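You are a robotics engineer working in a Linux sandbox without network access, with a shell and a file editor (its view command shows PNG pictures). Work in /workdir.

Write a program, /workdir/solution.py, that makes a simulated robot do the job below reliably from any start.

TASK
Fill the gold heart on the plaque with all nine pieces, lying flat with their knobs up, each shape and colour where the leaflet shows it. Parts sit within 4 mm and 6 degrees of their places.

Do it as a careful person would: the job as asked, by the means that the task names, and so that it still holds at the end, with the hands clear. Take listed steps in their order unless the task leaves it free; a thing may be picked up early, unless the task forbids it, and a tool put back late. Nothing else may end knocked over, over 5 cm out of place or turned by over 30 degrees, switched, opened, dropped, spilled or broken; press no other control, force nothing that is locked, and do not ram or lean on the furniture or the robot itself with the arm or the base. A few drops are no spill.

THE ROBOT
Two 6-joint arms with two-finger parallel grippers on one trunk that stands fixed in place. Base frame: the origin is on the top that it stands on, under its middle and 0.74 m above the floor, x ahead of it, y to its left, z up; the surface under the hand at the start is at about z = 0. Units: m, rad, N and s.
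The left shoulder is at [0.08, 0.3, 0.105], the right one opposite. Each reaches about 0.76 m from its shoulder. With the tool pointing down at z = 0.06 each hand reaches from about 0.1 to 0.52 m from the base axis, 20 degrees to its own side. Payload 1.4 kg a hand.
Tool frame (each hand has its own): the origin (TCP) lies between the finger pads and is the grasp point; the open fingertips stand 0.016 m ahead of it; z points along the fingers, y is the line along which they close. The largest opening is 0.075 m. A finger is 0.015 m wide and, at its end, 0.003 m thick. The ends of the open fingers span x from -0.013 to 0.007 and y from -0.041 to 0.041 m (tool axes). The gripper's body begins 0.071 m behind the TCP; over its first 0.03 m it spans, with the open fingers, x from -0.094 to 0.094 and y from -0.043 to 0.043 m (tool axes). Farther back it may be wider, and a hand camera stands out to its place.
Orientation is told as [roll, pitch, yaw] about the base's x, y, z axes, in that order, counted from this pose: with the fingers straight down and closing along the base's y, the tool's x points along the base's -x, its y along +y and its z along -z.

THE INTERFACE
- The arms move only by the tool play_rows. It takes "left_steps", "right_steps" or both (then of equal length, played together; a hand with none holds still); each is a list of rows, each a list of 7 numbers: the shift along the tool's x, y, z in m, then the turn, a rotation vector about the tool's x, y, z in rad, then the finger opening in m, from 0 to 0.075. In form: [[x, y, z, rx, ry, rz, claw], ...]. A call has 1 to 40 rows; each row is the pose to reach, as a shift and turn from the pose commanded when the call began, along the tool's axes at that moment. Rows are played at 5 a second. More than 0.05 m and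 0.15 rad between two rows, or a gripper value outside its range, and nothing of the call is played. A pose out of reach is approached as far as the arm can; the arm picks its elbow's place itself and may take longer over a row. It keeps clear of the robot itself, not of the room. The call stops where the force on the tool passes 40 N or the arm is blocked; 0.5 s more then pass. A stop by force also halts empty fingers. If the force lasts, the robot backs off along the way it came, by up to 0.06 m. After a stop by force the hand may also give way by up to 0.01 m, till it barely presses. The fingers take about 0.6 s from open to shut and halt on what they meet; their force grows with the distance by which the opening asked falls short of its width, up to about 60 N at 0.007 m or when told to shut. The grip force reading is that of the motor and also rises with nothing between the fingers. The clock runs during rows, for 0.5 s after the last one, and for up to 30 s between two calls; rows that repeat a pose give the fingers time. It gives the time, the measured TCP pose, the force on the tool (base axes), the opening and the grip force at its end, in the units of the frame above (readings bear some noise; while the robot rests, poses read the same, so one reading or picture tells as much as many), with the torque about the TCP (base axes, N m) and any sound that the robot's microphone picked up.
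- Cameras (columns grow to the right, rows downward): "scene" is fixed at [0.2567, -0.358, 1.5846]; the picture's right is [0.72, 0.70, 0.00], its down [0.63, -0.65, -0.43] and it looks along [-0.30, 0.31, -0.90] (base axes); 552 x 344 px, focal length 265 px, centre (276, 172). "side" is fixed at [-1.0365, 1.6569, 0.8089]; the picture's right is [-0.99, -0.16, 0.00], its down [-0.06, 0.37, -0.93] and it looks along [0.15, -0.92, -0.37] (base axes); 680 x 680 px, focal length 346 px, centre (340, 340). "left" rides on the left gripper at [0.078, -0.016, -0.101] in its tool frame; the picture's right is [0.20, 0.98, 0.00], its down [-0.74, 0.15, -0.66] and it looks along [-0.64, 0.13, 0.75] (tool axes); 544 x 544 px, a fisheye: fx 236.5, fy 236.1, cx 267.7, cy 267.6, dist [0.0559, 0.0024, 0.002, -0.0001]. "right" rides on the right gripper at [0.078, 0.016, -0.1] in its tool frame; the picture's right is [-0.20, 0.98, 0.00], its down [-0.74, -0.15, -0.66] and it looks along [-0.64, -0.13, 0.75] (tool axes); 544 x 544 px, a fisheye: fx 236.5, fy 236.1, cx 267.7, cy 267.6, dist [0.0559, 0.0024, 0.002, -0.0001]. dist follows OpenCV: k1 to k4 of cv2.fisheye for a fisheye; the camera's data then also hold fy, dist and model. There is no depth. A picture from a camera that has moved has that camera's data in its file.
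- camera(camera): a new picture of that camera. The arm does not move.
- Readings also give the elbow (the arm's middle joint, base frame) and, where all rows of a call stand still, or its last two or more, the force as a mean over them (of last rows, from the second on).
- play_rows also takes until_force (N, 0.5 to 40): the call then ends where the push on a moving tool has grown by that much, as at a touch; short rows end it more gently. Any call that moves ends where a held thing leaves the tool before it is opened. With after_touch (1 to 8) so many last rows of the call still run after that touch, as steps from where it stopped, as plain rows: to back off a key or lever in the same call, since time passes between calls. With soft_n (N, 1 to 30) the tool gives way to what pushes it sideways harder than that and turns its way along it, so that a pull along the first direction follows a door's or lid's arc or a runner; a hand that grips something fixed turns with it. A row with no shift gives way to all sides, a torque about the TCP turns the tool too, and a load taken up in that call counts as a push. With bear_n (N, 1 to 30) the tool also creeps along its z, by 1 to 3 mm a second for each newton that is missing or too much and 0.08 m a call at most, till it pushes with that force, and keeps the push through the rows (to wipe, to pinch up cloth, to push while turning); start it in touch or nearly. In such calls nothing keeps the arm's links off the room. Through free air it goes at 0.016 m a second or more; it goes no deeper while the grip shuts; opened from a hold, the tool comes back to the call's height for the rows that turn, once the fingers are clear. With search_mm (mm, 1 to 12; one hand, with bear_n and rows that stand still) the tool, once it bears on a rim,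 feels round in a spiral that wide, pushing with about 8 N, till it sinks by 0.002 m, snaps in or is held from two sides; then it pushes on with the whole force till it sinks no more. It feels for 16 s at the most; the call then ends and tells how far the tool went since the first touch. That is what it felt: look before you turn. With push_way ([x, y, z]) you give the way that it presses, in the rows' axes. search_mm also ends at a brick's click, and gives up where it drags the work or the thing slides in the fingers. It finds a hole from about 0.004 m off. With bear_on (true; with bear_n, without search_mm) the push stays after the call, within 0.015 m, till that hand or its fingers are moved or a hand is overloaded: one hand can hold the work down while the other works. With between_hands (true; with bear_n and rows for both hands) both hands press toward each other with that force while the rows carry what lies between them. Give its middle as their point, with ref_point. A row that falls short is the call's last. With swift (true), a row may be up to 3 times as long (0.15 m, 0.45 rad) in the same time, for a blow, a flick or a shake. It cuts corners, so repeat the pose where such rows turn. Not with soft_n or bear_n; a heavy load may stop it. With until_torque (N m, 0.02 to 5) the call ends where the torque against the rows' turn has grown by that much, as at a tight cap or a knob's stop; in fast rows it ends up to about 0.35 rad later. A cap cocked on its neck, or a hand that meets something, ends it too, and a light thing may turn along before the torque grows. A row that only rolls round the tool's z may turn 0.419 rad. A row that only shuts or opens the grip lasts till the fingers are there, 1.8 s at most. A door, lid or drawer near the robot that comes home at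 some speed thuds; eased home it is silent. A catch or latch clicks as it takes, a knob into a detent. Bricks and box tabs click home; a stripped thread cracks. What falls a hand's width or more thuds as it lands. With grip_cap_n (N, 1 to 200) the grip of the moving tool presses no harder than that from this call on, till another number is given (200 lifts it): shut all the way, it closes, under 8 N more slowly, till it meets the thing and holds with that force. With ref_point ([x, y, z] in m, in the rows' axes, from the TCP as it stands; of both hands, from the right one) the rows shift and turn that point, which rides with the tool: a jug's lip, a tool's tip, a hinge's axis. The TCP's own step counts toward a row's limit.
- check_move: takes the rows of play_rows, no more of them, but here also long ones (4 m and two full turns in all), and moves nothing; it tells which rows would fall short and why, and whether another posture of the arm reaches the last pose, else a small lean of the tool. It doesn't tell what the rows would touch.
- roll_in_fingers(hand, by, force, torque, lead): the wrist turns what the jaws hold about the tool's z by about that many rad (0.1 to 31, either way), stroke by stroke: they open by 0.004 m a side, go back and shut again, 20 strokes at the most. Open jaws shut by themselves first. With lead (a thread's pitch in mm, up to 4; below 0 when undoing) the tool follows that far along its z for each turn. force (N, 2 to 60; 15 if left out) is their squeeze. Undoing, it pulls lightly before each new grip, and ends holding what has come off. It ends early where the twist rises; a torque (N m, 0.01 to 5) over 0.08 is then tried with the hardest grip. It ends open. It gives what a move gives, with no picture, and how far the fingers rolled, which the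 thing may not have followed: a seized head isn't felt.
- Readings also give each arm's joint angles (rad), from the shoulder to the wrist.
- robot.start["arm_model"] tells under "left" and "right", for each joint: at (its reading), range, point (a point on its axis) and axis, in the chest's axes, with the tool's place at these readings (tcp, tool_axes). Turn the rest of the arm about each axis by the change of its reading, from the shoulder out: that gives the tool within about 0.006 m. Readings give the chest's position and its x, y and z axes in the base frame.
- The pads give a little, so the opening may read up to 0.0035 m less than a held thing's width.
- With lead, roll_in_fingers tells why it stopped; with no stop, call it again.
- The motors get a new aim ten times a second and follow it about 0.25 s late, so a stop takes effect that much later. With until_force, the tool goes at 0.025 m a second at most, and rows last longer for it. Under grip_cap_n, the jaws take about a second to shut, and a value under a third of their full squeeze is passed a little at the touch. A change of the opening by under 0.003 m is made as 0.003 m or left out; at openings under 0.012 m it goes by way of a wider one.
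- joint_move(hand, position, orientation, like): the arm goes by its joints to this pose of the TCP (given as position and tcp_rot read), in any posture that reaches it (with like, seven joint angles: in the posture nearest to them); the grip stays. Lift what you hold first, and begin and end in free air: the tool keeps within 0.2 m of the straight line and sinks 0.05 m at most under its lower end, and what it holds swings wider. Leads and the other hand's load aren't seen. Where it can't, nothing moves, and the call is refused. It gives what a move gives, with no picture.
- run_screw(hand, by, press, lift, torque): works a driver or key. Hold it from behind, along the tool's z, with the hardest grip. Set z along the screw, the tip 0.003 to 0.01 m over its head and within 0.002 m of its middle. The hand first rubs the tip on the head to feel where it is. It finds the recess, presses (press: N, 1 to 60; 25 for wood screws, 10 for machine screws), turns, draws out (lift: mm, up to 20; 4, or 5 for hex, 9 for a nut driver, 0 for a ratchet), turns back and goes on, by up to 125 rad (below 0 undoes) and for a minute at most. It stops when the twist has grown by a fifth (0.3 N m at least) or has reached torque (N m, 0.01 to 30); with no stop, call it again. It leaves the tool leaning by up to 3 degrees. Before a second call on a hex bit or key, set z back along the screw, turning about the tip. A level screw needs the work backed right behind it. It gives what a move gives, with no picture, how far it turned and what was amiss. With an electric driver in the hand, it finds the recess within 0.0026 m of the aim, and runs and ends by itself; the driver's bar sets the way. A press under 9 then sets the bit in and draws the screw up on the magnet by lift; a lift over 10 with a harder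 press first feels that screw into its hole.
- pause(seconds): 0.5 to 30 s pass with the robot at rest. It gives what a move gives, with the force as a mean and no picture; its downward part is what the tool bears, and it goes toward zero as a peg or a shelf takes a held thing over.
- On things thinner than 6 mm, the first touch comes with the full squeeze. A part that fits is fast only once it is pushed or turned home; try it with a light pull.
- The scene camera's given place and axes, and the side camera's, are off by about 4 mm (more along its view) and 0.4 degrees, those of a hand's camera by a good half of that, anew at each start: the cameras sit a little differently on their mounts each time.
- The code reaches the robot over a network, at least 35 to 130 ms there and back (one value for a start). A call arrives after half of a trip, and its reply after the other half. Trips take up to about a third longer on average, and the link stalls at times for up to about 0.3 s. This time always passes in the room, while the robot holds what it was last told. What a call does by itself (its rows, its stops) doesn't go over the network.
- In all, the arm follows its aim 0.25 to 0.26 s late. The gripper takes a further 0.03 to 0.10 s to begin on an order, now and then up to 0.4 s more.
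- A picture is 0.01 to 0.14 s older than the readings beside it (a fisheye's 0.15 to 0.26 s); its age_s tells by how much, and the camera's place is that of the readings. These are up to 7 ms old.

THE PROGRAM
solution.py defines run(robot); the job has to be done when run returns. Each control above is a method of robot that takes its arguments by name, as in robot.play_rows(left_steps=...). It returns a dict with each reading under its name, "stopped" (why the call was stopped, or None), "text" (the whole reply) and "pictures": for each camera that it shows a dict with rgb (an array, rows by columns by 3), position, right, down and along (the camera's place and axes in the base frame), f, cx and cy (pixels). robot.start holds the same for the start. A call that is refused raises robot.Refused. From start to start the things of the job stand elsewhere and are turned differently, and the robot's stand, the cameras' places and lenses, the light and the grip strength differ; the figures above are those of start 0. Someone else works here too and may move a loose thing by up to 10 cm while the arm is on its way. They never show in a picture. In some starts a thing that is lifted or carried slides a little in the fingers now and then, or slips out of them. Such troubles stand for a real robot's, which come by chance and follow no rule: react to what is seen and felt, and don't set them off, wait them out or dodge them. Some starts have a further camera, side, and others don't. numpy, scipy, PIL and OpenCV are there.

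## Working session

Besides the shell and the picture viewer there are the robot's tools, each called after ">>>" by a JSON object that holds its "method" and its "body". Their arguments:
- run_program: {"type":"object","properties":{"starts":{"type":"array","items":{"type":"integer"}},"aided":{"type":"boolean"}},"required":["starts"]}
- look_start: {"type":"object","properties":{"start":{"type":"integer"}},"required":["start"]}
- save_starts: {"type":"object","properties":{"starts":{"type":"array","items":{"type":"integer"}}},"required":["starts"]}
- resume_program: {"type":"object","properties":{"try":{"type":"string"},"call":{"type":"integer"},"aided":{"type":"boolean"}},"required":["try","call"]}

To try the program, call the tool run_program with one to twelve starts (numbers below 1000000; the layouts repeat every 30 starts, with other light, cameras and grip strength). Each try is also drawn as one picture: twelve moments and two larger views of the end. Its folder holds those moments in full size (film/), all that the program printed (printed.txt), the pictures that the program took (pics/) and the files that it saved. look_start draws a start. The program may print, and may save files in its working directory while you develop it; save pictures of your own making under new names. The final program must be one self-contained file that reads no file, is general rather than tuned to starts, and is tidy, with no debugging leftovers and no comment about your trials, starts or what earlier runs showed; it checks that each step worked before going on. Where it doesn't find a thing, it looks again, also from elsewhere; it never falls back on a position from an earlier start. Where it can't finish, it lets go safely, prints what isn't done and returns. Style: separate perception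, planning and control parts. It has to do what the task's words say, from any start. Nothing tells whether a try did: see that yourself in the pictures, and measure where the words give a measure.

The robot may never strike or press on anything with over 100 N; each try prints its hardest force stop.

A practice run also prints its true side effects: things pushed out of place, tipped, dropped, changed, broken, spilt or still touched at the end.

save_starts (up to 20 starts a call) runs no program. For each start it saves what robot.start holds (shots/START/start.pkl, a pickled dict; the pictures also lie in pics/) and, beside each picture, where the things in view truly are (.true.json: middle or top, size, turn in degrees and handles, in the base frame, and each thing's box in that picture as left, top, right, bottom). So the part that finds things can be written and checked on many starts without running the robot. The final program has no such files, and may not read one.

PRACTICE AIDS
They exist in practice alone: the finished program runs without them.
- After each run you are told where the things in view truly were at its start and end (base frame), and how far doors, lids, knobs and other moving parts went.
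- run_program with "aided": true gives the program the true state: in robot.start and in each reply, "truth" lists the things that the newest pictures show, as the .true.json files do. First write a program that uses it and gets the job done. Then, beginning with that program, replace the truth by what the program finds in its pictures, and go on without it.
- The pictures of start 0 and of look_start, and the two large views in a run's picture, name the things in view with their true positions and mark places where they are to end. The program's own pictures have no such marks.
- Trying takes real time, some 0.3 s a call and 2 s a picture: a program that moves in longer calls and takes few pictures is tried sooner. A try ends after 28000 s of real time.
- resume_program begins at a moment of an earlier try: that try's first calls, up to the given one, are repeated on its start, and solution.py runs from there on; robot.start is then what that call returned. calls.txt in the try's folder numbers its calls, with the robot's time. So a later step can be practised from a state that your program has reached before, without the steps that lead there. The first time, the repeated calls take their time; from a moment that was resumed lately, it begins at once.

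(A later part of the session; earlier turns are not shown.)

```bash
cd /workdir && ls && wc -l src/*.py && cat build.sh && cat src/p1_geometry.py
```

```text
__pycache__
an.py
an2.pkl
an2.py
an3.py
an4.py
armdev.py
base.py
body.py
build.sh
cal1.pkl
cal1.py
cal1_14.pkl
cal1_24.pkl
cal1_28.pkl
cal2.py
cal3.py
cdata.pkl
cdata.py
chk.py
col.py
core.py
fing.pkl
fing.py
fing2.py
kin.py
layouts.pkl
mont.py
pics
plot.py
q.pkl
q.py
rect.py
runs
rv.py
shots
solution.py
src
src_v1
start0
t_per.py
t_plan.py
v
vis0.py
   77 src/dev.py
  244 src/p1_geometry.py
  418 src/p2_perception.py
  287 src/p3_planning.py
  150 src/p4_control.py
  329 src/p5_task.py
 1505 total
#!/bin/bash
cd /workdir
cat src/p1_geometry.py src/p2_perception.py src/p3_planning.py src/p4_control.py src/p5_task.py > core.py
if [ "$1" = final ]; then cp core.py solution.py; else cat core.py src/dev.py $1 > solution.py; fi
python3 -m py_compile solution.py && wc -l solution.py
"""Fills the gold heart on the plaque with its nine pieces.

The hand cameras find the plaque and the pieces by colour and fit their outlines. A planner picks
an arm and a grasp on the knob, with a stop on the mat where one hand can't do the whole move. Each
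piece is lined up over its place by sight, lowered, nudged into its corner and checked.
Poses are 4 x 4 matrices; units are m and rad.
"""
from collections import namedtuple

import cv2
import numpy as np
from scipy.optimize import least_squares
from scipy.spatial.transform import Rotation

# ======================================================================================
# Geometry
# ======================================================================================

X, Y, Z = np.eye(3)
TOOL_DOWN = np.diag([-1.0, 1.0, -1.0, 1.0])


def norm(vectors):
    return np.linalg.norm(vectors, axis=-1)


def pose(rotation, position):
    result = np.eye(4)
    result[:3, :3], result[:3, 3] = rotation, position
    return result


def shift(x, y, z):
    """A translation, or an array of them."""
    offset = np.stack(np.broadcast_arrays(x, y, z), -1)
    result = np.tile(np.eye(4), offset.shape[:-1] + (1, 1))
    result[..., :3, 3] = offset
    return result


def turn(axis, angle):
    """A rotation about axis 0, 1 or 2, or an array of them."""
    result = np.tile(np.eye(4), np.shape(angle) + (1, 1))
    i, j = (axis + 1) % 3, (axis + 2) % 3
    result[..., i, i] = result[..., j, j] = np.cos(angle)
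    result[..., j, i], result[..., i, j] = np.sin(angle), -np.sin(angle)
    return result


def planar(x, y, z, yaw):
    return shift(x, y, z) @ turn(2, yaw)


def inv(transform):
    return np.linalg.inv(transform)


def apply(transform, points):
    return points @ np.swapaxes(transform[..., :3, :3], -1, -2) + transform[..., None, :3, 3]


def twist(vector):
    return pose(Rotation.from_rotvec(vector[3:]).as_matrix(), vector[:3])


def untwist(transform):
    return np.r_[transform[:3, 3], Rotation.from_matrix(transform[:3, :3]).as_rotvec()]


def yaw_of(transform):
    t = transform
    return np.arctan2(t[..., 1, 0] - t[..., 0, 1], t[..., 0, 0] + t[..., 1, 1])


def tilt_of(transform):
    return np.arccos(np.clip(transform[..., 2, 2], -1, 1))


def levelled(transform, z):
    return planar(transform[0, 3], transform[1, 3], z, yaw_of(transform))


def at_height(points, z):
    return np.c_[points, np.full(len(points), z)]


def line(start, end, step):
    """Points along a side of a counter-clockwise outline, with their outward normals."""
    start, span = np.asarray(start), np.subtract(end, start)
    t = np.linspace(0, 1, int(norm(span) / step) + 2)[:, None]
    return start + t * span, np.tile(np.array([span[1], -span[0]]) / norm(span), (len(t), 1))


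def arc(centre, radius, start, end, step):
    t = np.linspace(start, end, int(radius * (end - start) / step) + 2)
    normals = np.c_[np.cos(t), np.sin(t)]
    return centre + radius * normals, normals


def joined(parts):
    return tuple(np.concatenate(column) for column in zip(*parts))


def cornerless(sides):
    return joined([(points[1:-1], normals[1:-1]) for points, normals in sides])


# ======================================================================================
# Models of the things
# ======================================================================================

LOBE = 0.048                    # radius of the heart's lobes
UNIT = LOBE / np.sqrt(2)        # grid on which the leaflet's corners lie
HEART_TIP = np.array([0.0, -0.075])
RIM_INNER, RIM_OUTER = 0.0005, 0.0116
PLAQUE_HALF, PLAQUE_THICKNESS = 0.105, 0.013
RIM = 0.007                     # height of the rim
PLATE, BEVEL = 0.008, 0.001     # thickness of a piece, and how much of it is bevelled below
INSET = 0.0003                  # play round each piece
KNOB_RADIUS, KNOB_TOP = 0.006, 0.024
MAT_TOP, MAT_HALF = 0.009, np.array([0.17, 0.38])
FLOOR = MAT_TOP + PLAQUE_THICKNESS
LEAFLET_GAP, LEAFLET_LEAN = 0.012, 0.5

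# Each colour from glare to shade, as log ratios (red / green, blue / green) with the mat taken as grey.
COLOURS = {name: np.reshape(ends, (2, 2)) for name, ends in {
    'mat': (0.01, -0.01, -0.01, 0.01), 'white': (0.07, -0.09, 0.15, -0.20), 'wood': (0.20, -0.28, 0.28, -0.40),
    'gold': (0.15, -0.68, 0.30, -0.80), 'yellow': (0.08, -0.82, 0.30, -1.04), 'orange': (0.48, -0.67, 0.65, -0.74),
    'red': (1.04, 0.00, 0.93, -0.10), 'pink': (0.38, 0.09, 0.55, 0.09), 'purple': (0.42, 0.53, 0.36, 0.47),
    'blue': (-0.28, 0.43, -0.22, 0.34), 'teal': (-0.65, -0.03, -0.53, -0.04), 'green': (-0.43, -0.58, -0.37, -0.60),
}.items()}

# Cross-sections of a finger in the tool frame: z, front x, back x, and y of its inner and outer face.
FINGER = np.array([
    (0.0158, 0.006, -0.0051, 0.0, 0.0027), (0.002, 0.006, -0.0177, 0.0, 0.0051),
    (-0.011, 0.006, -0.0294, 0.0009, 0.0075), (-0.030, 0.006, -0.047, 0.002, 0.0154),
    (-0.052, 0.006, -0.062, 0.0034, 0.0249), (-0.064, 0.006, -0.075, 0.0034, 0.026),
])
OPEN = 0.075

Edges = namedtuple('Edges', 'points normals drop colour')


def level_edges(outline, z, drop, colour):
    """The upper edges of walls that are `drop` high."""
    points, normals = outline
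    return Edges(at_height(points, z), at_height(normals, 0), np.full(len(points), drop),
                 np.tile(COLOURS[colour], (len(points), 1, 1)))


KNOB_EDGES = level_edges(arc(0, KNOB_RADIUS, 0.2, 2 * np.pi, 0.0015), KNOB_TOP - BEVEL, KNOB_TOP - BEVEL - PLATE, 'wood')
KNOB = np.concatenate([at_height(KNOB_EDGES.points[::2, :2], z) for z in (PLATE, KNOB_TOP)])


def heart_sides(offset, step):
    radius = LOBE + offset
    centre = HEART_TIP + (UNIT, 3 * UNIT)
    tip = HEART_TIP - (0, offset * np.sqrt(2))
    flank = centre + radius * np.array([1, -1]) / np.sqrt(2)
    cusp = np.arccos(-UNIT / radius)
    return [line(tip, flank, step), arc(centre, radius, -np.pi / 4, cusp, step),
            arc(centre * (-1, 1), radius, np.pi - cusp, 1.25 * np.pi, step), line(flank * (-1, 1), tip, step)]


class Plaque:
    """Its frame lies on the floor of the heart, with y from the tip toward the lobes."""

    name, colour, symmetry = 'plaque', 'gold', 1

    def __init__(self):
        corners = PLAQUE_HALF * np.array([(-1, -1), (1, -1), (1, 1), (-1, 1)])
        square = cornerless([line(a, b, 0.006) for a, b in zip(corners, np.roll(corners, -1, 0))])
        inner, normals = cornerless(heart_sides(RIM_INNER, 0.003))
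        self.edges = Edges(*joined([
            level_edges((inner, -normals), RIM, RIM, 'gold'),
            level_edges(cornerless(heart_sides(RIM_OUTER, 0.003)), RIM, RIM, 'gold'),
            level_edges(square, 0, PLAQUE_THICKNESS, 'white')]))
        self.inside, around = (cornerless(heart_sides(o, 0.004))[0] for o in (0.006, 0.02))
        self.outside = np.r_[around, cornerless(heart_sides(-0.012, 0.008))[0]]
        self.radius = norm(self.outside).max()
        self.body = np.r_[at_height(square[0], 0), at_height(square[0], -PLAQUE_THICKNESS)]


class Piece:
    """Its frame lies under the knob on the bottom face, parallel to the plaque's when in place."""

    def __init__(self, name, corners=None, sector=None, symmetry=1, nudge=None):
        self.name, self.colour, self.symmetry = name, name.split()[0], symmetry
        self.nudge = None if nudge is None else np.array([np.cos(np.radians(nudge)), np.sin(np.radians(nudge))])
        sides = self._sides(corners, sector)
        ring = np.concatenate([points for points, _ in sides])
        following = np.roll(ring, -1, 0)
        cross = ring[:, 0] * following[:, 1] - ring[:, 1] * following[:, 0]
        centroid = (ring + following).T @ cross / (3 * cross.sum())
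        self.area, self.slot = cross.sum() / 2, shift(*centroid, 0)
        points, normals = cornerless(sides)
        points = points - centroid - INSET * normals
        self.edges = level_edges((points, normals), PLATE, PLATE - BEVEL, self.colour)
        self.inside, self.outside = points - 0.003 * normals, points + 0.004 * normals
        self.normals, self.offsets = normals, (points * normals).sum(1)
        self.outline = np.r_[points, [self._inset_corner(a, b) - centroid for a, b in zip(sides[-1:] + sides, sides)]]
        self.radius = norm(self.outline).max()
        self.body = np.r_[at_height(self.outline, 0), at_height(self.outline, PLATE)]

    @staticmethod
    def _sides(corners, sector, step=0.002):
        if corners:
            corners = HEART_TIP + UNIT * np.array(corners)
            return [line(a, b, step) for a, b in zip(corners, np.roll(corners, -1, 0))]
        centre = HEART_TIP + UNIT * np.array(sector[0])
        bow = arc(centre, LOBE, *np.radians(sector[1:]), step)
        return [line(centre, bow[0][0], step), bow, line(bow[0][-1], centre, step)]

    @staticmethod
    def _inset_corner(before, after):
        return after[0][0] - np.linalg.solve([before[1][-1], after[1][0]], [INSET, INSET])

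    def distance(self, points):
        """How far points of the piece's plane lie outside its outline."""
        return (points[..., :2] @ self.normals.T - self.offsets).max(-1)


PLAQUE = Plaque()
# The leaflet's design in the leaflet's order; `nudge` is the bearing of the corner that a piece backs into.
PIECES = [
    Piece('teal square', corners=[(0, 0), (1, 1), (0, 2), (-1, 1)], symmetry=4, nudge=-90),
    Piece('orange long piece', corners=[(1, 1), (2, 2), (0, 4), (0, 2)], nudge=-90),
    Piece('purple slanted piece', corners=[(0, 2), (0, 4), (-1, 3), (-1, 1)], symmetry=2, nudge=-30),
    Piece('yellow triangle', corners=[(-1, 1), (-1, 3), (-2, 2)], nudge=-67),
    Piece('pink quarter', sector=((-1, 3), 135, 225), nudge=-90),
    Piece('red quarter', sector=((-1, 3), 45, 135)),
    Piece('blue quarter', sector=((1, 3), -45, 45), nudge=-90),
    Piece('pink wedge', sector=((1, 3), 90, 135), nudge=190),
    Piece('green wedge', sector=((1, 3), 45, 90)),
]


def finger_corners(opening, side):
    """The four corners of each cross-section of the finger on the side +1 or -1, in the tool frame."""
    z, front, back = FINGER[:, :3].T
    inner, outer = side * (opening / 2 + FINGER[:, 3:].T)
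    return np.stack([np.c_[x, y, z] for x, y in ((front, inner), (front, outer), (back, outer), (back, inner))], 1)
```

```bash
cd /workdir && cat src/p2_perception.py
```

```text
# ======================================================================================
# Perception
# ======================================================================================

Fit = namedtuple('Fit', 'pose quality seen knob')
Marks = namedtuple('Marks', 'points pixels normals weights counted')
WORKSPACE = np.array([(0.05, -0.62), (0.64, 0.66)])
LOOSELY = (0.02, 0.02, 0.012, 0.08, 0.08, 0.3)
CLOSELY = (0.004, 0.004, 0.004, 0.04, 0.04, 0.06)


def chroma(pixels):
    logs = np.log(np.maximum(pixels, 0) + 0.09)
    return logs[..., ::2] - logs[..., 1:2]


def off_colour(ratios, colour):
    """How far these log ratios lie from a colour's range."""
    offset, span = ratios - colour[..., 0, :], colour[..., 1, :] - colour[..., 0, :]
    along = np.clip((offset * span).sum(-1) / (span * span).sum(-1), 0, 1)
    return norm(offset - along[..., None] * span)


def mat_colour(picture):
    """The colour of the mat, which is the bluest of the pale things under the hand."""
    pixels = picture['rgb'][30:230, 110:440].reshape(-1, 3).astype(np.float32)
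    ratios = chroma(pixels)
    pale = (np.abs(ratios - (-0.05, 0.02)) < 0.2).all(1) & (pixels.max(1) < 250) & (pixels.min(1) > 80)
    if pale.sum() < 1500:
        return None
    blueness = ratios[pale, 1] - ratios[pale, 0]
    return np.median(pixels[pale][blueness > np.percentile(blueness, 90) - 0.1], 0)


class View:
    """A picture of a hand camera, balanced on the mat's colour, with the hand itself masked."""

    def __init__(self, picture, grey, tool, mount, opening):
        self.image = (picture['rgb'] / grey).astype(np.float32)
        self.chroma = chroma(cv2.GaussianBlur(self.image, (0, 0), 1.0))
        self.focal, self.centre = np.array([picture['f'], picture['fy']]), np.array([picture['cx'], picture['cy']])
        self.distortion = np.r_[picture['dist'][::-1], 1.0]
        self.tool, self.opening, self.camera = tool, opening, tool @ mount
        self.to_camera = inv(self.camera)
        self.hidden = self._hand_mask()
        self._likeness = {}

    def _hand_mask(self):
        rows, columns = self.image.shape[:2]
        mask = np.ones((rows, columns), np.uint8)
        cv2.circle(mask, (columns // 2, rows // 2), int(0.505 * rows), 0, -1)
        for side in (-1, 1):
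            sections = apply(self.tool, finger_corners(self.opening, side))
            for a, b in zip(sections, sections[1:]):
                self.cover(mask, np.r_[a, b])
        body = [(x, y, z) for x in (-0.09, 0.012) for y in (-0.052, 0.052) for z in (-0.06, -0.16)]
        self.cover(mask, apply(self.tool, np.array(body)))
        mask[:3], mask[-3:], mask[:, :3], mask[:, -3:] = 1, 1, 1, 1
        return mask

    def cover(self, mask, points):
        hull = cv2.convexHull(np.round(self.project(points)).astype(np.int32))
        cv2.fillConvexPoly(mask, hull, 1)
        cv2.polylines(mask, [hull], True, 1, 3)

    def hiding(self, bodies):
        """The hand's mask with these convex bodies added."""
        mask = self.hidden.copy()
        for points in bodies:
            self.cover(mask, points)
        return mask

    def project(self, points):
        local = points @ self.to_camera[:3, :3].T + self.to_camera[:3, 3]
        radius = np.maximum(np.hypot(local[..., 0], local[..., 1]), 1e-9)
        angle = np.minimum(np.arctan2(radius, local[..., 2]), 1.6)
        scale = angle * np.polyval(self.distortion, angle ** 2) / radius
        return local[..., :2] * scale[..., None] * self.focal + self.centre

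    def ray(self, pixel):
        offset = (pixel - self.centre) / self.focal
        radius = angle = max(norm(offset), 1e-9)
        for _ in range(8):
            angle = radius / np.polyval(self.distortion, angle ** 2)
        return self.camera[:3, :3] @ np.r_[offset * np.sin(angle) / radius, np.cos(angle)]

    @staticmethod
    def sample(image, pixels, outside=0):
        pixels = pixels.astype(np.float32)
        flat = pixels.ndim == 2
        pixels = pixels[None] if flat else pixels
        values = cv2.remap(image, pixels[..., 0], pixels[..., 1], cv2.INTER_LINEAR, borderValue=outside)
        return values[0] if flat else values

    def likeness(self, colour):
        """Per pixel, from -0.5 to 0.5, how much it has that colour; 0 where the hand hides the room."""
        if colour not in self._likeness:
            width = 0.11 if colour == 'mat' else 0.19
            value = 1 / (1 + (off_colour(self.chroma, COLOURS[colour]) / width) ** 6) - 0.5
            self._likeness[colour] = (value * (self.hidden == 0)).astype(np.float32)
        return self._likeness[colour]

    def shows(self, points):
        """The share of these points that the hand doesn't hide."""
        return 1 - self.sample(self.hidden, self.project(points), 1).mean()

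    def across(self, points, tangents, outward):
        """Pixels of edge points, with the unit vectors that cross the edge outward in the picture."""
        pixels = self.project(points)
        along = self.project(points + 1e-4 * tangents) - pixels
        normals = along[:, ::-1] * (1, -1) / np.maximum(norm(along), 1e-12)[:, None]
        flipped = ((self.project(points + 1e-4 * outward) - pixels) * normals).sum(1) < 0
        return pixels, np.where(flipped[:, None], -normals, normals)

    def profiles(self, pixels, normals, steps):
        """Colours on lines across an edge, and their change from step to step."""
        grid = pixels[:, None] + steps[:, None] * normals[:, None]
        along = (normals[:, ::-1] * (1, -1))[:, None]
        colours = sum(self.sample(self.image, grid + k * along) for k in (-1.2, 0, 1.2)) / 3
        change = colours[:, 7:-5] - colours[:, 5:-7] + 0.7 * (colours[:, 8:-4] - colours[:, 4:-8])
        return grid, colours[:, 1:-11], change


def best_peaks(strength, merit, steps):
    """For each profile, the place and merit of its best peak of strength."""
    peak = np.zeros(strength.shape, bool)
    peak[:, 1:-1] = (strength[:, 1:-1] >= strength[:, :-2]) & (strength[:, 1:-1] > strength[:, 2:])
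    merit = merit * peak
    rows, best = np.arange(len(merit)), np.clip(merit.argmax(1), 1, len(steps) - 2)
    before, top, after = (strength[rows, best + k] for k in (-1, 0, 1))
    nudge = 0.25 * (before - after) / np.minimum(before - 2 * top + after, -1e-6)
    return steps[best] + np.clip(nudge, -0.25, 0.25), merit[rows, best]


def trace(view, edges, placed, reach, mask, clear, creases=True):
    """Looks for each edge point within `reach` pixels of where the pose puts it.

    Where a wall stands `clear` of other things, the outline is taken from the change of hue, which
    shading doesn't disturb, and the wall's upper edge is a second mark. Elsewhere that edge is the only one.
    """
    rotation, feet = placed[:3, :3], edges.points - edges.drop[:, None] * Z
    tops, normals = view.across(apply(placed, edges.points), np.cross(Z, edges.normals) @ rotation.T,
                                edges.normals @ rotation.T)
    wall = ((view.project(apply(placed, feet)) - tops) * normals).sum(1)
    clear = np.broadcast_to(clear, wall.shape)
    index = np.r_[np.arange(len(wall)), np.flatnonzero(clear & (wall > max(3, reach)) & creases)]
    first, wall, clear, normals = np.arange(len(index)) < len(wall), wall[index], clear[index], normals[index]
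    points = np.where((first & clear & (wall > 0))[:, None], feet[index], edges.points[index])
    pixels, steps = view.project(apply(placed, points)), np.arange(-reach - 3, reach + 3.01, 0.5)
    grid, inner, change = view.profiles(pixels, normals, steps)
    free = view.sample(mask, grid, 1) == 0
    alike = np.exp(-0.5 * (off_colour(chroma(inner), edges.colour[index, None]) / 0.12) ** 2)
    own = (inner * alike[..., None] ** 4).sum(1, keepdims=True) + 1e-9
    whole, hue = norm(change), norm(np.cross(change, own)) / norm(own)
    by_hue = first & clear & (wall > -0.5) & (wall < reach + 2)
    strength = np.where(by_hue[:, None], 1.6 * hue, whole)
    contrast = strength / (norm(inner) + 0.3)
    merit = np.minimum(contrast, 0.25) * (contrast > 0.05) * free[:, 6:-6] * free[:, 2:-10]
    merit *= alike * np.exp(-0.5 * (steps[6:-6] / reach) ** 2)
    merit *= np.where(clear[:, None], first[:, None] | (hue < 0.25 * whole), (wall[:, None] < 1.5) | (change.sum(2) < 0))
    offsets, merit = best_peaks(strength, merit, steps[6:-6])
    weights = (merit > 0.015) * np.where(~first | ~clear & (wall > 0.2) & (wall < 2.5), 0.3, 1.0)
    middle = len(steps) // 2
    return Marks(points, pixels + offsets[:, None] * normals, normals, weights,
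                 first & free[:, middle] & free[:, middle - 4])


def misses_of(view, marks, placed):
    return ((view.project(apply(placed, marks.points)) - marks.pixels) * marks.normals).sum(-1)


def align(view, marks, placed, prior, spread, noise, frame):
    """Moves a pose till its points lie on the marks. `spread` is the prior's doubt along the axes of a frame on it."""
    stiffness, back = 1 / np.square(spread), inv(frame)
    nudges = frame @ np.array([np.eye(4)] + [twist(1e-5 * e) for e in np.eye(6)]) @ back
    for step in range(4):
        misses = misses_of(view, marks, placed @ nudges)
        slope = (misses[1:] - misses[0]) / 1e-5
        scale = max(0.5, noise / (3 + step))
        weighted = slope * marks.weights / (1 + (misses[0] / scale) ** 2) ** 2 / scale ** 2
        pull = weighted @ misses[0] + stiffness * untwist(back @ inv(prior) @ placed @ frame)
        placed = placed @ frame @ twist(-np.linalg.solve(weighted @ slope.T + np.diag(stiffness), pull)) @ back
    return placed


def hit_counts(view, marks, placed):
    """How many of the marks that should show lie on the model, and how many should show."""
    hits = (np.abs(misses_of(view, marks, placed)) < 0.8) & (marks.weights > 0) & marks.counted
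    return hits.sum(), max(marks.counted.sum(), 1)


def refine(view, piece, guess, spread, reaches, mask=None, clear=True, frame=np.eye(4), start=None):
    """Fits a piece to the picture, given a guess that is `spread` uncertain."""
    placed, mask = guess if start is None else start, view.hidden if mask is None else mask
    for reach in reaches:
        behind_knob = mask.copy()
        view.cover(behind_knob, apply(placed, KNOB))
        plate = trace(view, piece.edges, placed, reach, behind_knob, clear)
        knob = trace(view, KNOB_EDGES, placed, reach, mask, True, False)
        placed = align(view, Marks(*joined([plate, knob])), placed, guess, spread, reach, frame)
    (hits, shown), knob = hit_counts(view, plate, placed), hit_counts(view, knob, placed)
    return Fit(placed, hits / shown, hits / len(piece.edges.points), knob[0] / knob[1])


def match(view, thing, plane, reach, step, yaws):
    """The score and pose of the best match of the thing's colour patch within `reach` on a plane."""
    inner = int(thing.radius / step) + 4
    outer = inner + int(reach / step)
    axis = np.arange(-outer, outer + 1) * step
    grid = np.stack(np.broadcast_arrays(axis, axis[:, None], 0.7 * PLATE), -1)
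    top = view.sample(view.likeness(thing.colour), view.project(grid @ plane[:3, :3].T + plane[:3, 3]))
    best = (-1.0, plane)
    for yaw in yaws:
        kernel = np.zeros((2 * inner + 1,) * 2, np.float32)
        for points, sign in ((thing.inside, 1), (thing.outside, -1)):
            cells = np.round(points @ turn(2, yaw)[:2, :2].T / step).astype(int) + inner
            np.add.at(kernel, (cells[:, 1], cells[:, 0]), sign / len(points))
        _, score, _, cell = cv2.minMaxLoc(cv2.matchTemplate(top, kernel, cv2.TM_CCORR))
        if score > best[0]:
            best = (score, plane @ planar(*((np.array(cell) + inner - outer) * step), 0, yaw))
    return best


def all_yaws(thing, step=0.13):
    period = 2 * np.pi / thing.symmetry
    return np.linspace(0, period, int(period / step), endpoint=False)


def plaque_edges(placed_pieces):
    """The plaque's edges, less the stretches of the rim that pieces (posed in its frame) lie against."""
    keep = np.ones(len(PLAQUE.edges.points), bool)
    for piece, placed in placed_pieces.items():
        keep &= piece.distance(apply(inv(placed), PLAQUE.edges.points)) > 0.006
    return Edges(*(column[keep] for column in PLAQUE.edges))


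def find_plaque(view, expected, contents, mask=None):
    """The plaque's pose: near where it is expected, else anywhere in the picture."""
    def searches():
        if expected is not None:
            yield expected
            yield match(view, PLAQUE, expected, 0.03, 0.002, (-0.08, 0, 0.08))[1]
        yield match(view, PLAQUE, shift(0.35, 0.05, FLOOR), 0.36, 0.004, all_yaws(PLAQUE, 0.1))[1]

    edges = plaque_edges(contents)
    for guess in searches():
        hidden = view.hidden.copy() if mask is None else mask.copy()
        for content in contents.values():
            view.cover(hidden, apply(guess @ content, KNOB))
        placed = guess
        for reach in (12, 8, 5, 3, 2):
            marks = trace(view, edges, placed, reach, hidden, False)
            placed = align(view, marks, placed, guess, LOOSELY, reach, np.eye(4))
        hits, shown = hit_counts(view, marks, placed)
        if hits > max(0.6 * shown, 0.25 * len(edges.points)) and tilt_of(placed) < 0.2:
            return placed
    return None


def knob_shows(view, piece, placed):
    """Whether bare wood, not the piece's colour or the mat, shows where the knob's top should be."""
    top = apply(placed, KNOB[KNOB[:, 2] > PLATE] * (0.55, 0.55, 1))
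    pixels = view.project(top)
    free = view.sample(view.hidden, pixels, 1) == 0
    if free.sum() < 4:
        return True
    seen = view.sample(view.chroma, pixels)[free]
    wood = off_colour(seen, COLOURS['wood'])
    return ((wood < off_colour(seen, COLOURS[piece.colour])) & (wood < 0.3)).mean() > 0.6


def patch_agreement(view, piece, placed):
    """From -1 to 1, how well the piece's colour fills its outline in the picture and ends there."""
    mask = view.hiding([apply(placed, KNOB)])
    inside = view.project(apply(placed, at_height(np.r_[piece.inside, 0.6 * piece.inside], PLATE)))
    rings = [view.project(apply(placed, at_height(piece.outside, z))) for z in (0, PLATE)]
    coloured = [view.sample(view.likeness(piece.colour), pixels) > 0 for pixels in [inside] + rings]
    free_in, free_low, free_high = (view.sample(mask, pixels, 1) == 0 for pixels in [inside] + rings)
    if not free_in.any() or not (free_low & free_high).any():
        return -1.0
    return coloured[0][free_in].mean() - (coloured[1] & coloured[2])[free_low & free_high].mean()


def patches(view, piece, plaque):
    """Places where patches of the piece's colour and of about its size lie, with the height of what is under them."""
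    count, _, stats, centres = cv2.connectedComponentsWithStats((view.likeness(piece.colour) > 0).astype(np.uint8))
    for area, centre in zip(stats[1:count, cv2.CC_STAT_AREA], centres[1:count]):
        ray = view.ray(centre)
        if area < 40 or ray[2] > -0.45:
            continue
        for height in (FLOOR + PLATE / 2, MAT_TOP):
            distance = (height + PLATE - view.camera[2, 3]) / ray[2]
            point = view.camera[:3, 3] + distance * ray
            if plaque is not None and np.abs(apply(inv(plaque), point[None])[0, :2]).max() < PLAQUE_HALF:
                break
        share = area * (distance / view.focal[0]) ** 2 / -ray[2] / piece.area
        if 0.25 < share < 4 and (WORKSPACE[0] < point[:2]).all() and (point[:2] < WORKSPACE[1]).all():
            yield shift(point[0], point[1], height)


def find_piece(view, piece, expected=None, plaque=None):
    """The pose of a piece that lies knob up, level or leaning: where expected, else anywhere in the picture."""
    def fits(guesses):
        rough = [refine(view, piece, guess, LOOSELY, (7, 5, 3)) for guess in guesses]
        fine = [refine(view, piece, fit.pose, LOOSELY, (3, 2)) for fit in rough if fit.quality > 0.4]
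        fine = [fit._replace(quality=fit.quality * patch_agreement(view, piece, fit.pose)) for fit in fine]
        return [fit for fit in fine if fit.quality > 0.66 and fit.seen > 0.5 and -0.012 < fit.pose[2, 3] < 0.05
                and knob_shows(view, piece, fit.pose)]

    def leaning(spot):
        planes = [spot @ turn(2, way) @ turn(0, lean) @ turn(2, -way) for lean in (0.25, 0.5)
                  for way in np.arange(8) * np.pi / 4]
        matches = sorted((match(view, piece, plane, 0.02, 0.002, all_yaws(piece)) for plane in planes),
                         key=lambda m: -m[0])
        return [placed for _, placed in matches[:6]]

    found = fits([expected]) if expected is not None else []
    if not any(fit.quality > 0.85 for fit in found):
        for spot in patches(view, piece, plaque):
            score, guess = match(view, piece, spot, 0.025, 0.0015, all_yaws(piece))
            if score > 0.35:
                level = fits([guess])
                found += level if any(fit.quality > 0.85 for fit in level) else level + fits(leaning(spot))
    return max(found, key=lambda fit: fit.quality - 0.1 * tilt_of(fit.pose), default=None)


def between_pads(grip):
    """The nearest grip that has the knob flat between the pads, and in it a frame on the knob with y along theirs."""
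    axis = grip[:3, 2] * (1, 0, 1) / np.hypot(grip[0, 2], grip[2, 2])
    frame = pose(np.c_[np.cross(Y, axis), Y, axis], apply(grip, 0.7 * KNOB_TOP * Z[None])[0] * (1, 0, 1))
    local = shift(0, 0, 0.7 * KNOB_TOP) @ turn(2, yaw_of(inv(grip) @ frame))
    return frame @ inv(local), local


def find_held(view, piece, grip, doubt):
    """The fit of the piece that hangs in the fingers, or None; `doubt` scales how far it may be from that grip."""
    grip, frame = between_pads(grip)
    expected, spread = view.tool @ grip, np.array([0.002, 0, 0.001, 0, 0.015, 0.05]) * doubt + (0, 4e-4, 0, 0.006, 0, 0)

    def guesses():
        yield expected, spread
        for pitch in (0, -0.25, 0.25, -0.5, 0.5):
            swung = expected @ frame @ turn(1, pitch) @ inv(frame)
            matched = match(view, piece, swung, 0.012, 0.0015, np.arange(-5, 6) * 0.1)[1]
            yield view.tool @ between_pads(inv(view.tool) @ matched)[0], (0.005, 4e-4, 0.005, 0.006, 0.2, 0.2)

    best = None
    for guess, spread in guesses():
        fit = refine(view, piece, guess, spread, (6, 4, 3, 2, 2), frame=between_pads(inv(view.tool) @ guess)[1])
        if fit.seen > 0.3 and fit.quality > (best.quality + 0.03 if best else 0.65):
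            best = fit
            if fit.quality > 0.88:
                break
    return best


def find_seated(view, piece, expected, mask):
    """The pose of a piece that lies flat on the plaque about where expected, or None."""
    fit = refine(view, piece, expected, (0.003, 0.003, 1e-5, 1e-4, 1e-4, 0.05), (4, 3, 2), mask)
    return fit if fit.quality > 0.7 and fit.seen > 0.45 else None


def in_plain_view(view, piece, placed):
    sight = placed[:3, 3] - view.camera[:3, 3]
    return norm(sight) < 0.3 and sight[2] < -0.6 * norm(sight) and view.shows(apply(placed, piece.body * 1.2)) > 0.95


def at_rest(placed):
    """A measured pose, set level if it is nearly so."""
    return levelled(placed, placed[2, 3]) if tilt_of(placed) < 0.06 else placed


def turned_like(piece, placed, model):
    """Of the poses that look the same for this piece, the one nearest to the model."""
    period = 2 * np.pi / piece.symmetry
    return placed @ turn(2, period * np.round(yaw_of(inv(placed) @ model) / period))


def find_mat(views):
    """The middle of the mat, which lies square to the robot, or None."""
    step = 0.004
    xs, ys = np.arange(0.0, 0.72, step), np.arange(-0.66, 0.72, step)
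    grid = np.stack(np.broadcast_arrays(xs, ys[:, None], MAT_TOP), -1)
    top = np.zeros(grid.shape[:2], np.float32)
    for view in views:
        steep = norm(grid[..., :2] - view.camera[:2, 3]) < 1.8 * view.camera[2, 3]
        top += steep * view.sample(view.likeness('mat'), view.project(grid))
    size = np.round(2 * MAT_HALF[::-1] / step).astype(int)
    scores = cv2.matchTemplate(np.sign(top) + 0.3, np.ones(size, np.float32), cv2.TM_CCORR)
    _, score, _, cell = cv2.minMaxLoc(scores)
    return np.array([xs[cell[0]], ys[cell[1]]]) + MAT_HALF - step / 2 if score > 0.3 * size.prod() else None


def find_fingers(view):
    """How far the open fingers stand from where the view's mount puts them, in the tool frame."""
    points, tangents, outward = [], [], []
    t = np.linspace(0.15, 0.85, 6)[:, None]
    for side in (-1, 1):
        corners = finger_corners(view.opening, side)
        runs = [(corners[k, c], corners[k + 1, c], way * side * Y) for k in range(3) for c, way in ((1, 1), (3, -1))]
        for start, end, way in runs + [(0.7 * corners[0, 0] + 0.3 * corners[0, 1], corners[0, 1], Z)]:
            points.append(start + t * (end - start))
            tangents += [(end - start) / norm(end - start)] * len(t)
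            outward += [way] * len(t)
    points, rotation, placed = np.concatenate(points), view.tool[:3, :3], view.tool
    for reach in (12, 8, 5, 3, 2):
        pixels, normals = view.across(apply(placed, points), tangents @ rotation.T, outward @ rotation.T)
        steps = np.arange(-reach - 3, reach + 3.01, 0.5)
        _, inner, change = view.profiles(pixels, normals, steps)
        strength = change.sum(2)
        merit = strength * (inner.mean(2) < 0.65) * (off_colour(chroma(inner), COLOURS['white']) < 0.3)
        offsets, merit = best_peaks(strength, merit, steps[6:-6])
        marks = Marks(points, pixels + offsets[:, None] * normals, normals, merit > 0.15, np.ones(len(points), bool))
        placed = align(view, marks, placed, view.tool, (0.004,) * 3 + (1e-4,) * 3, reach, np.eye(4))
    hits, shown = hit_counts(view, marks, placed)
    return untwist(inv(view.tool) @ placed)[:3] if hits > 0.55 * shown else None
```

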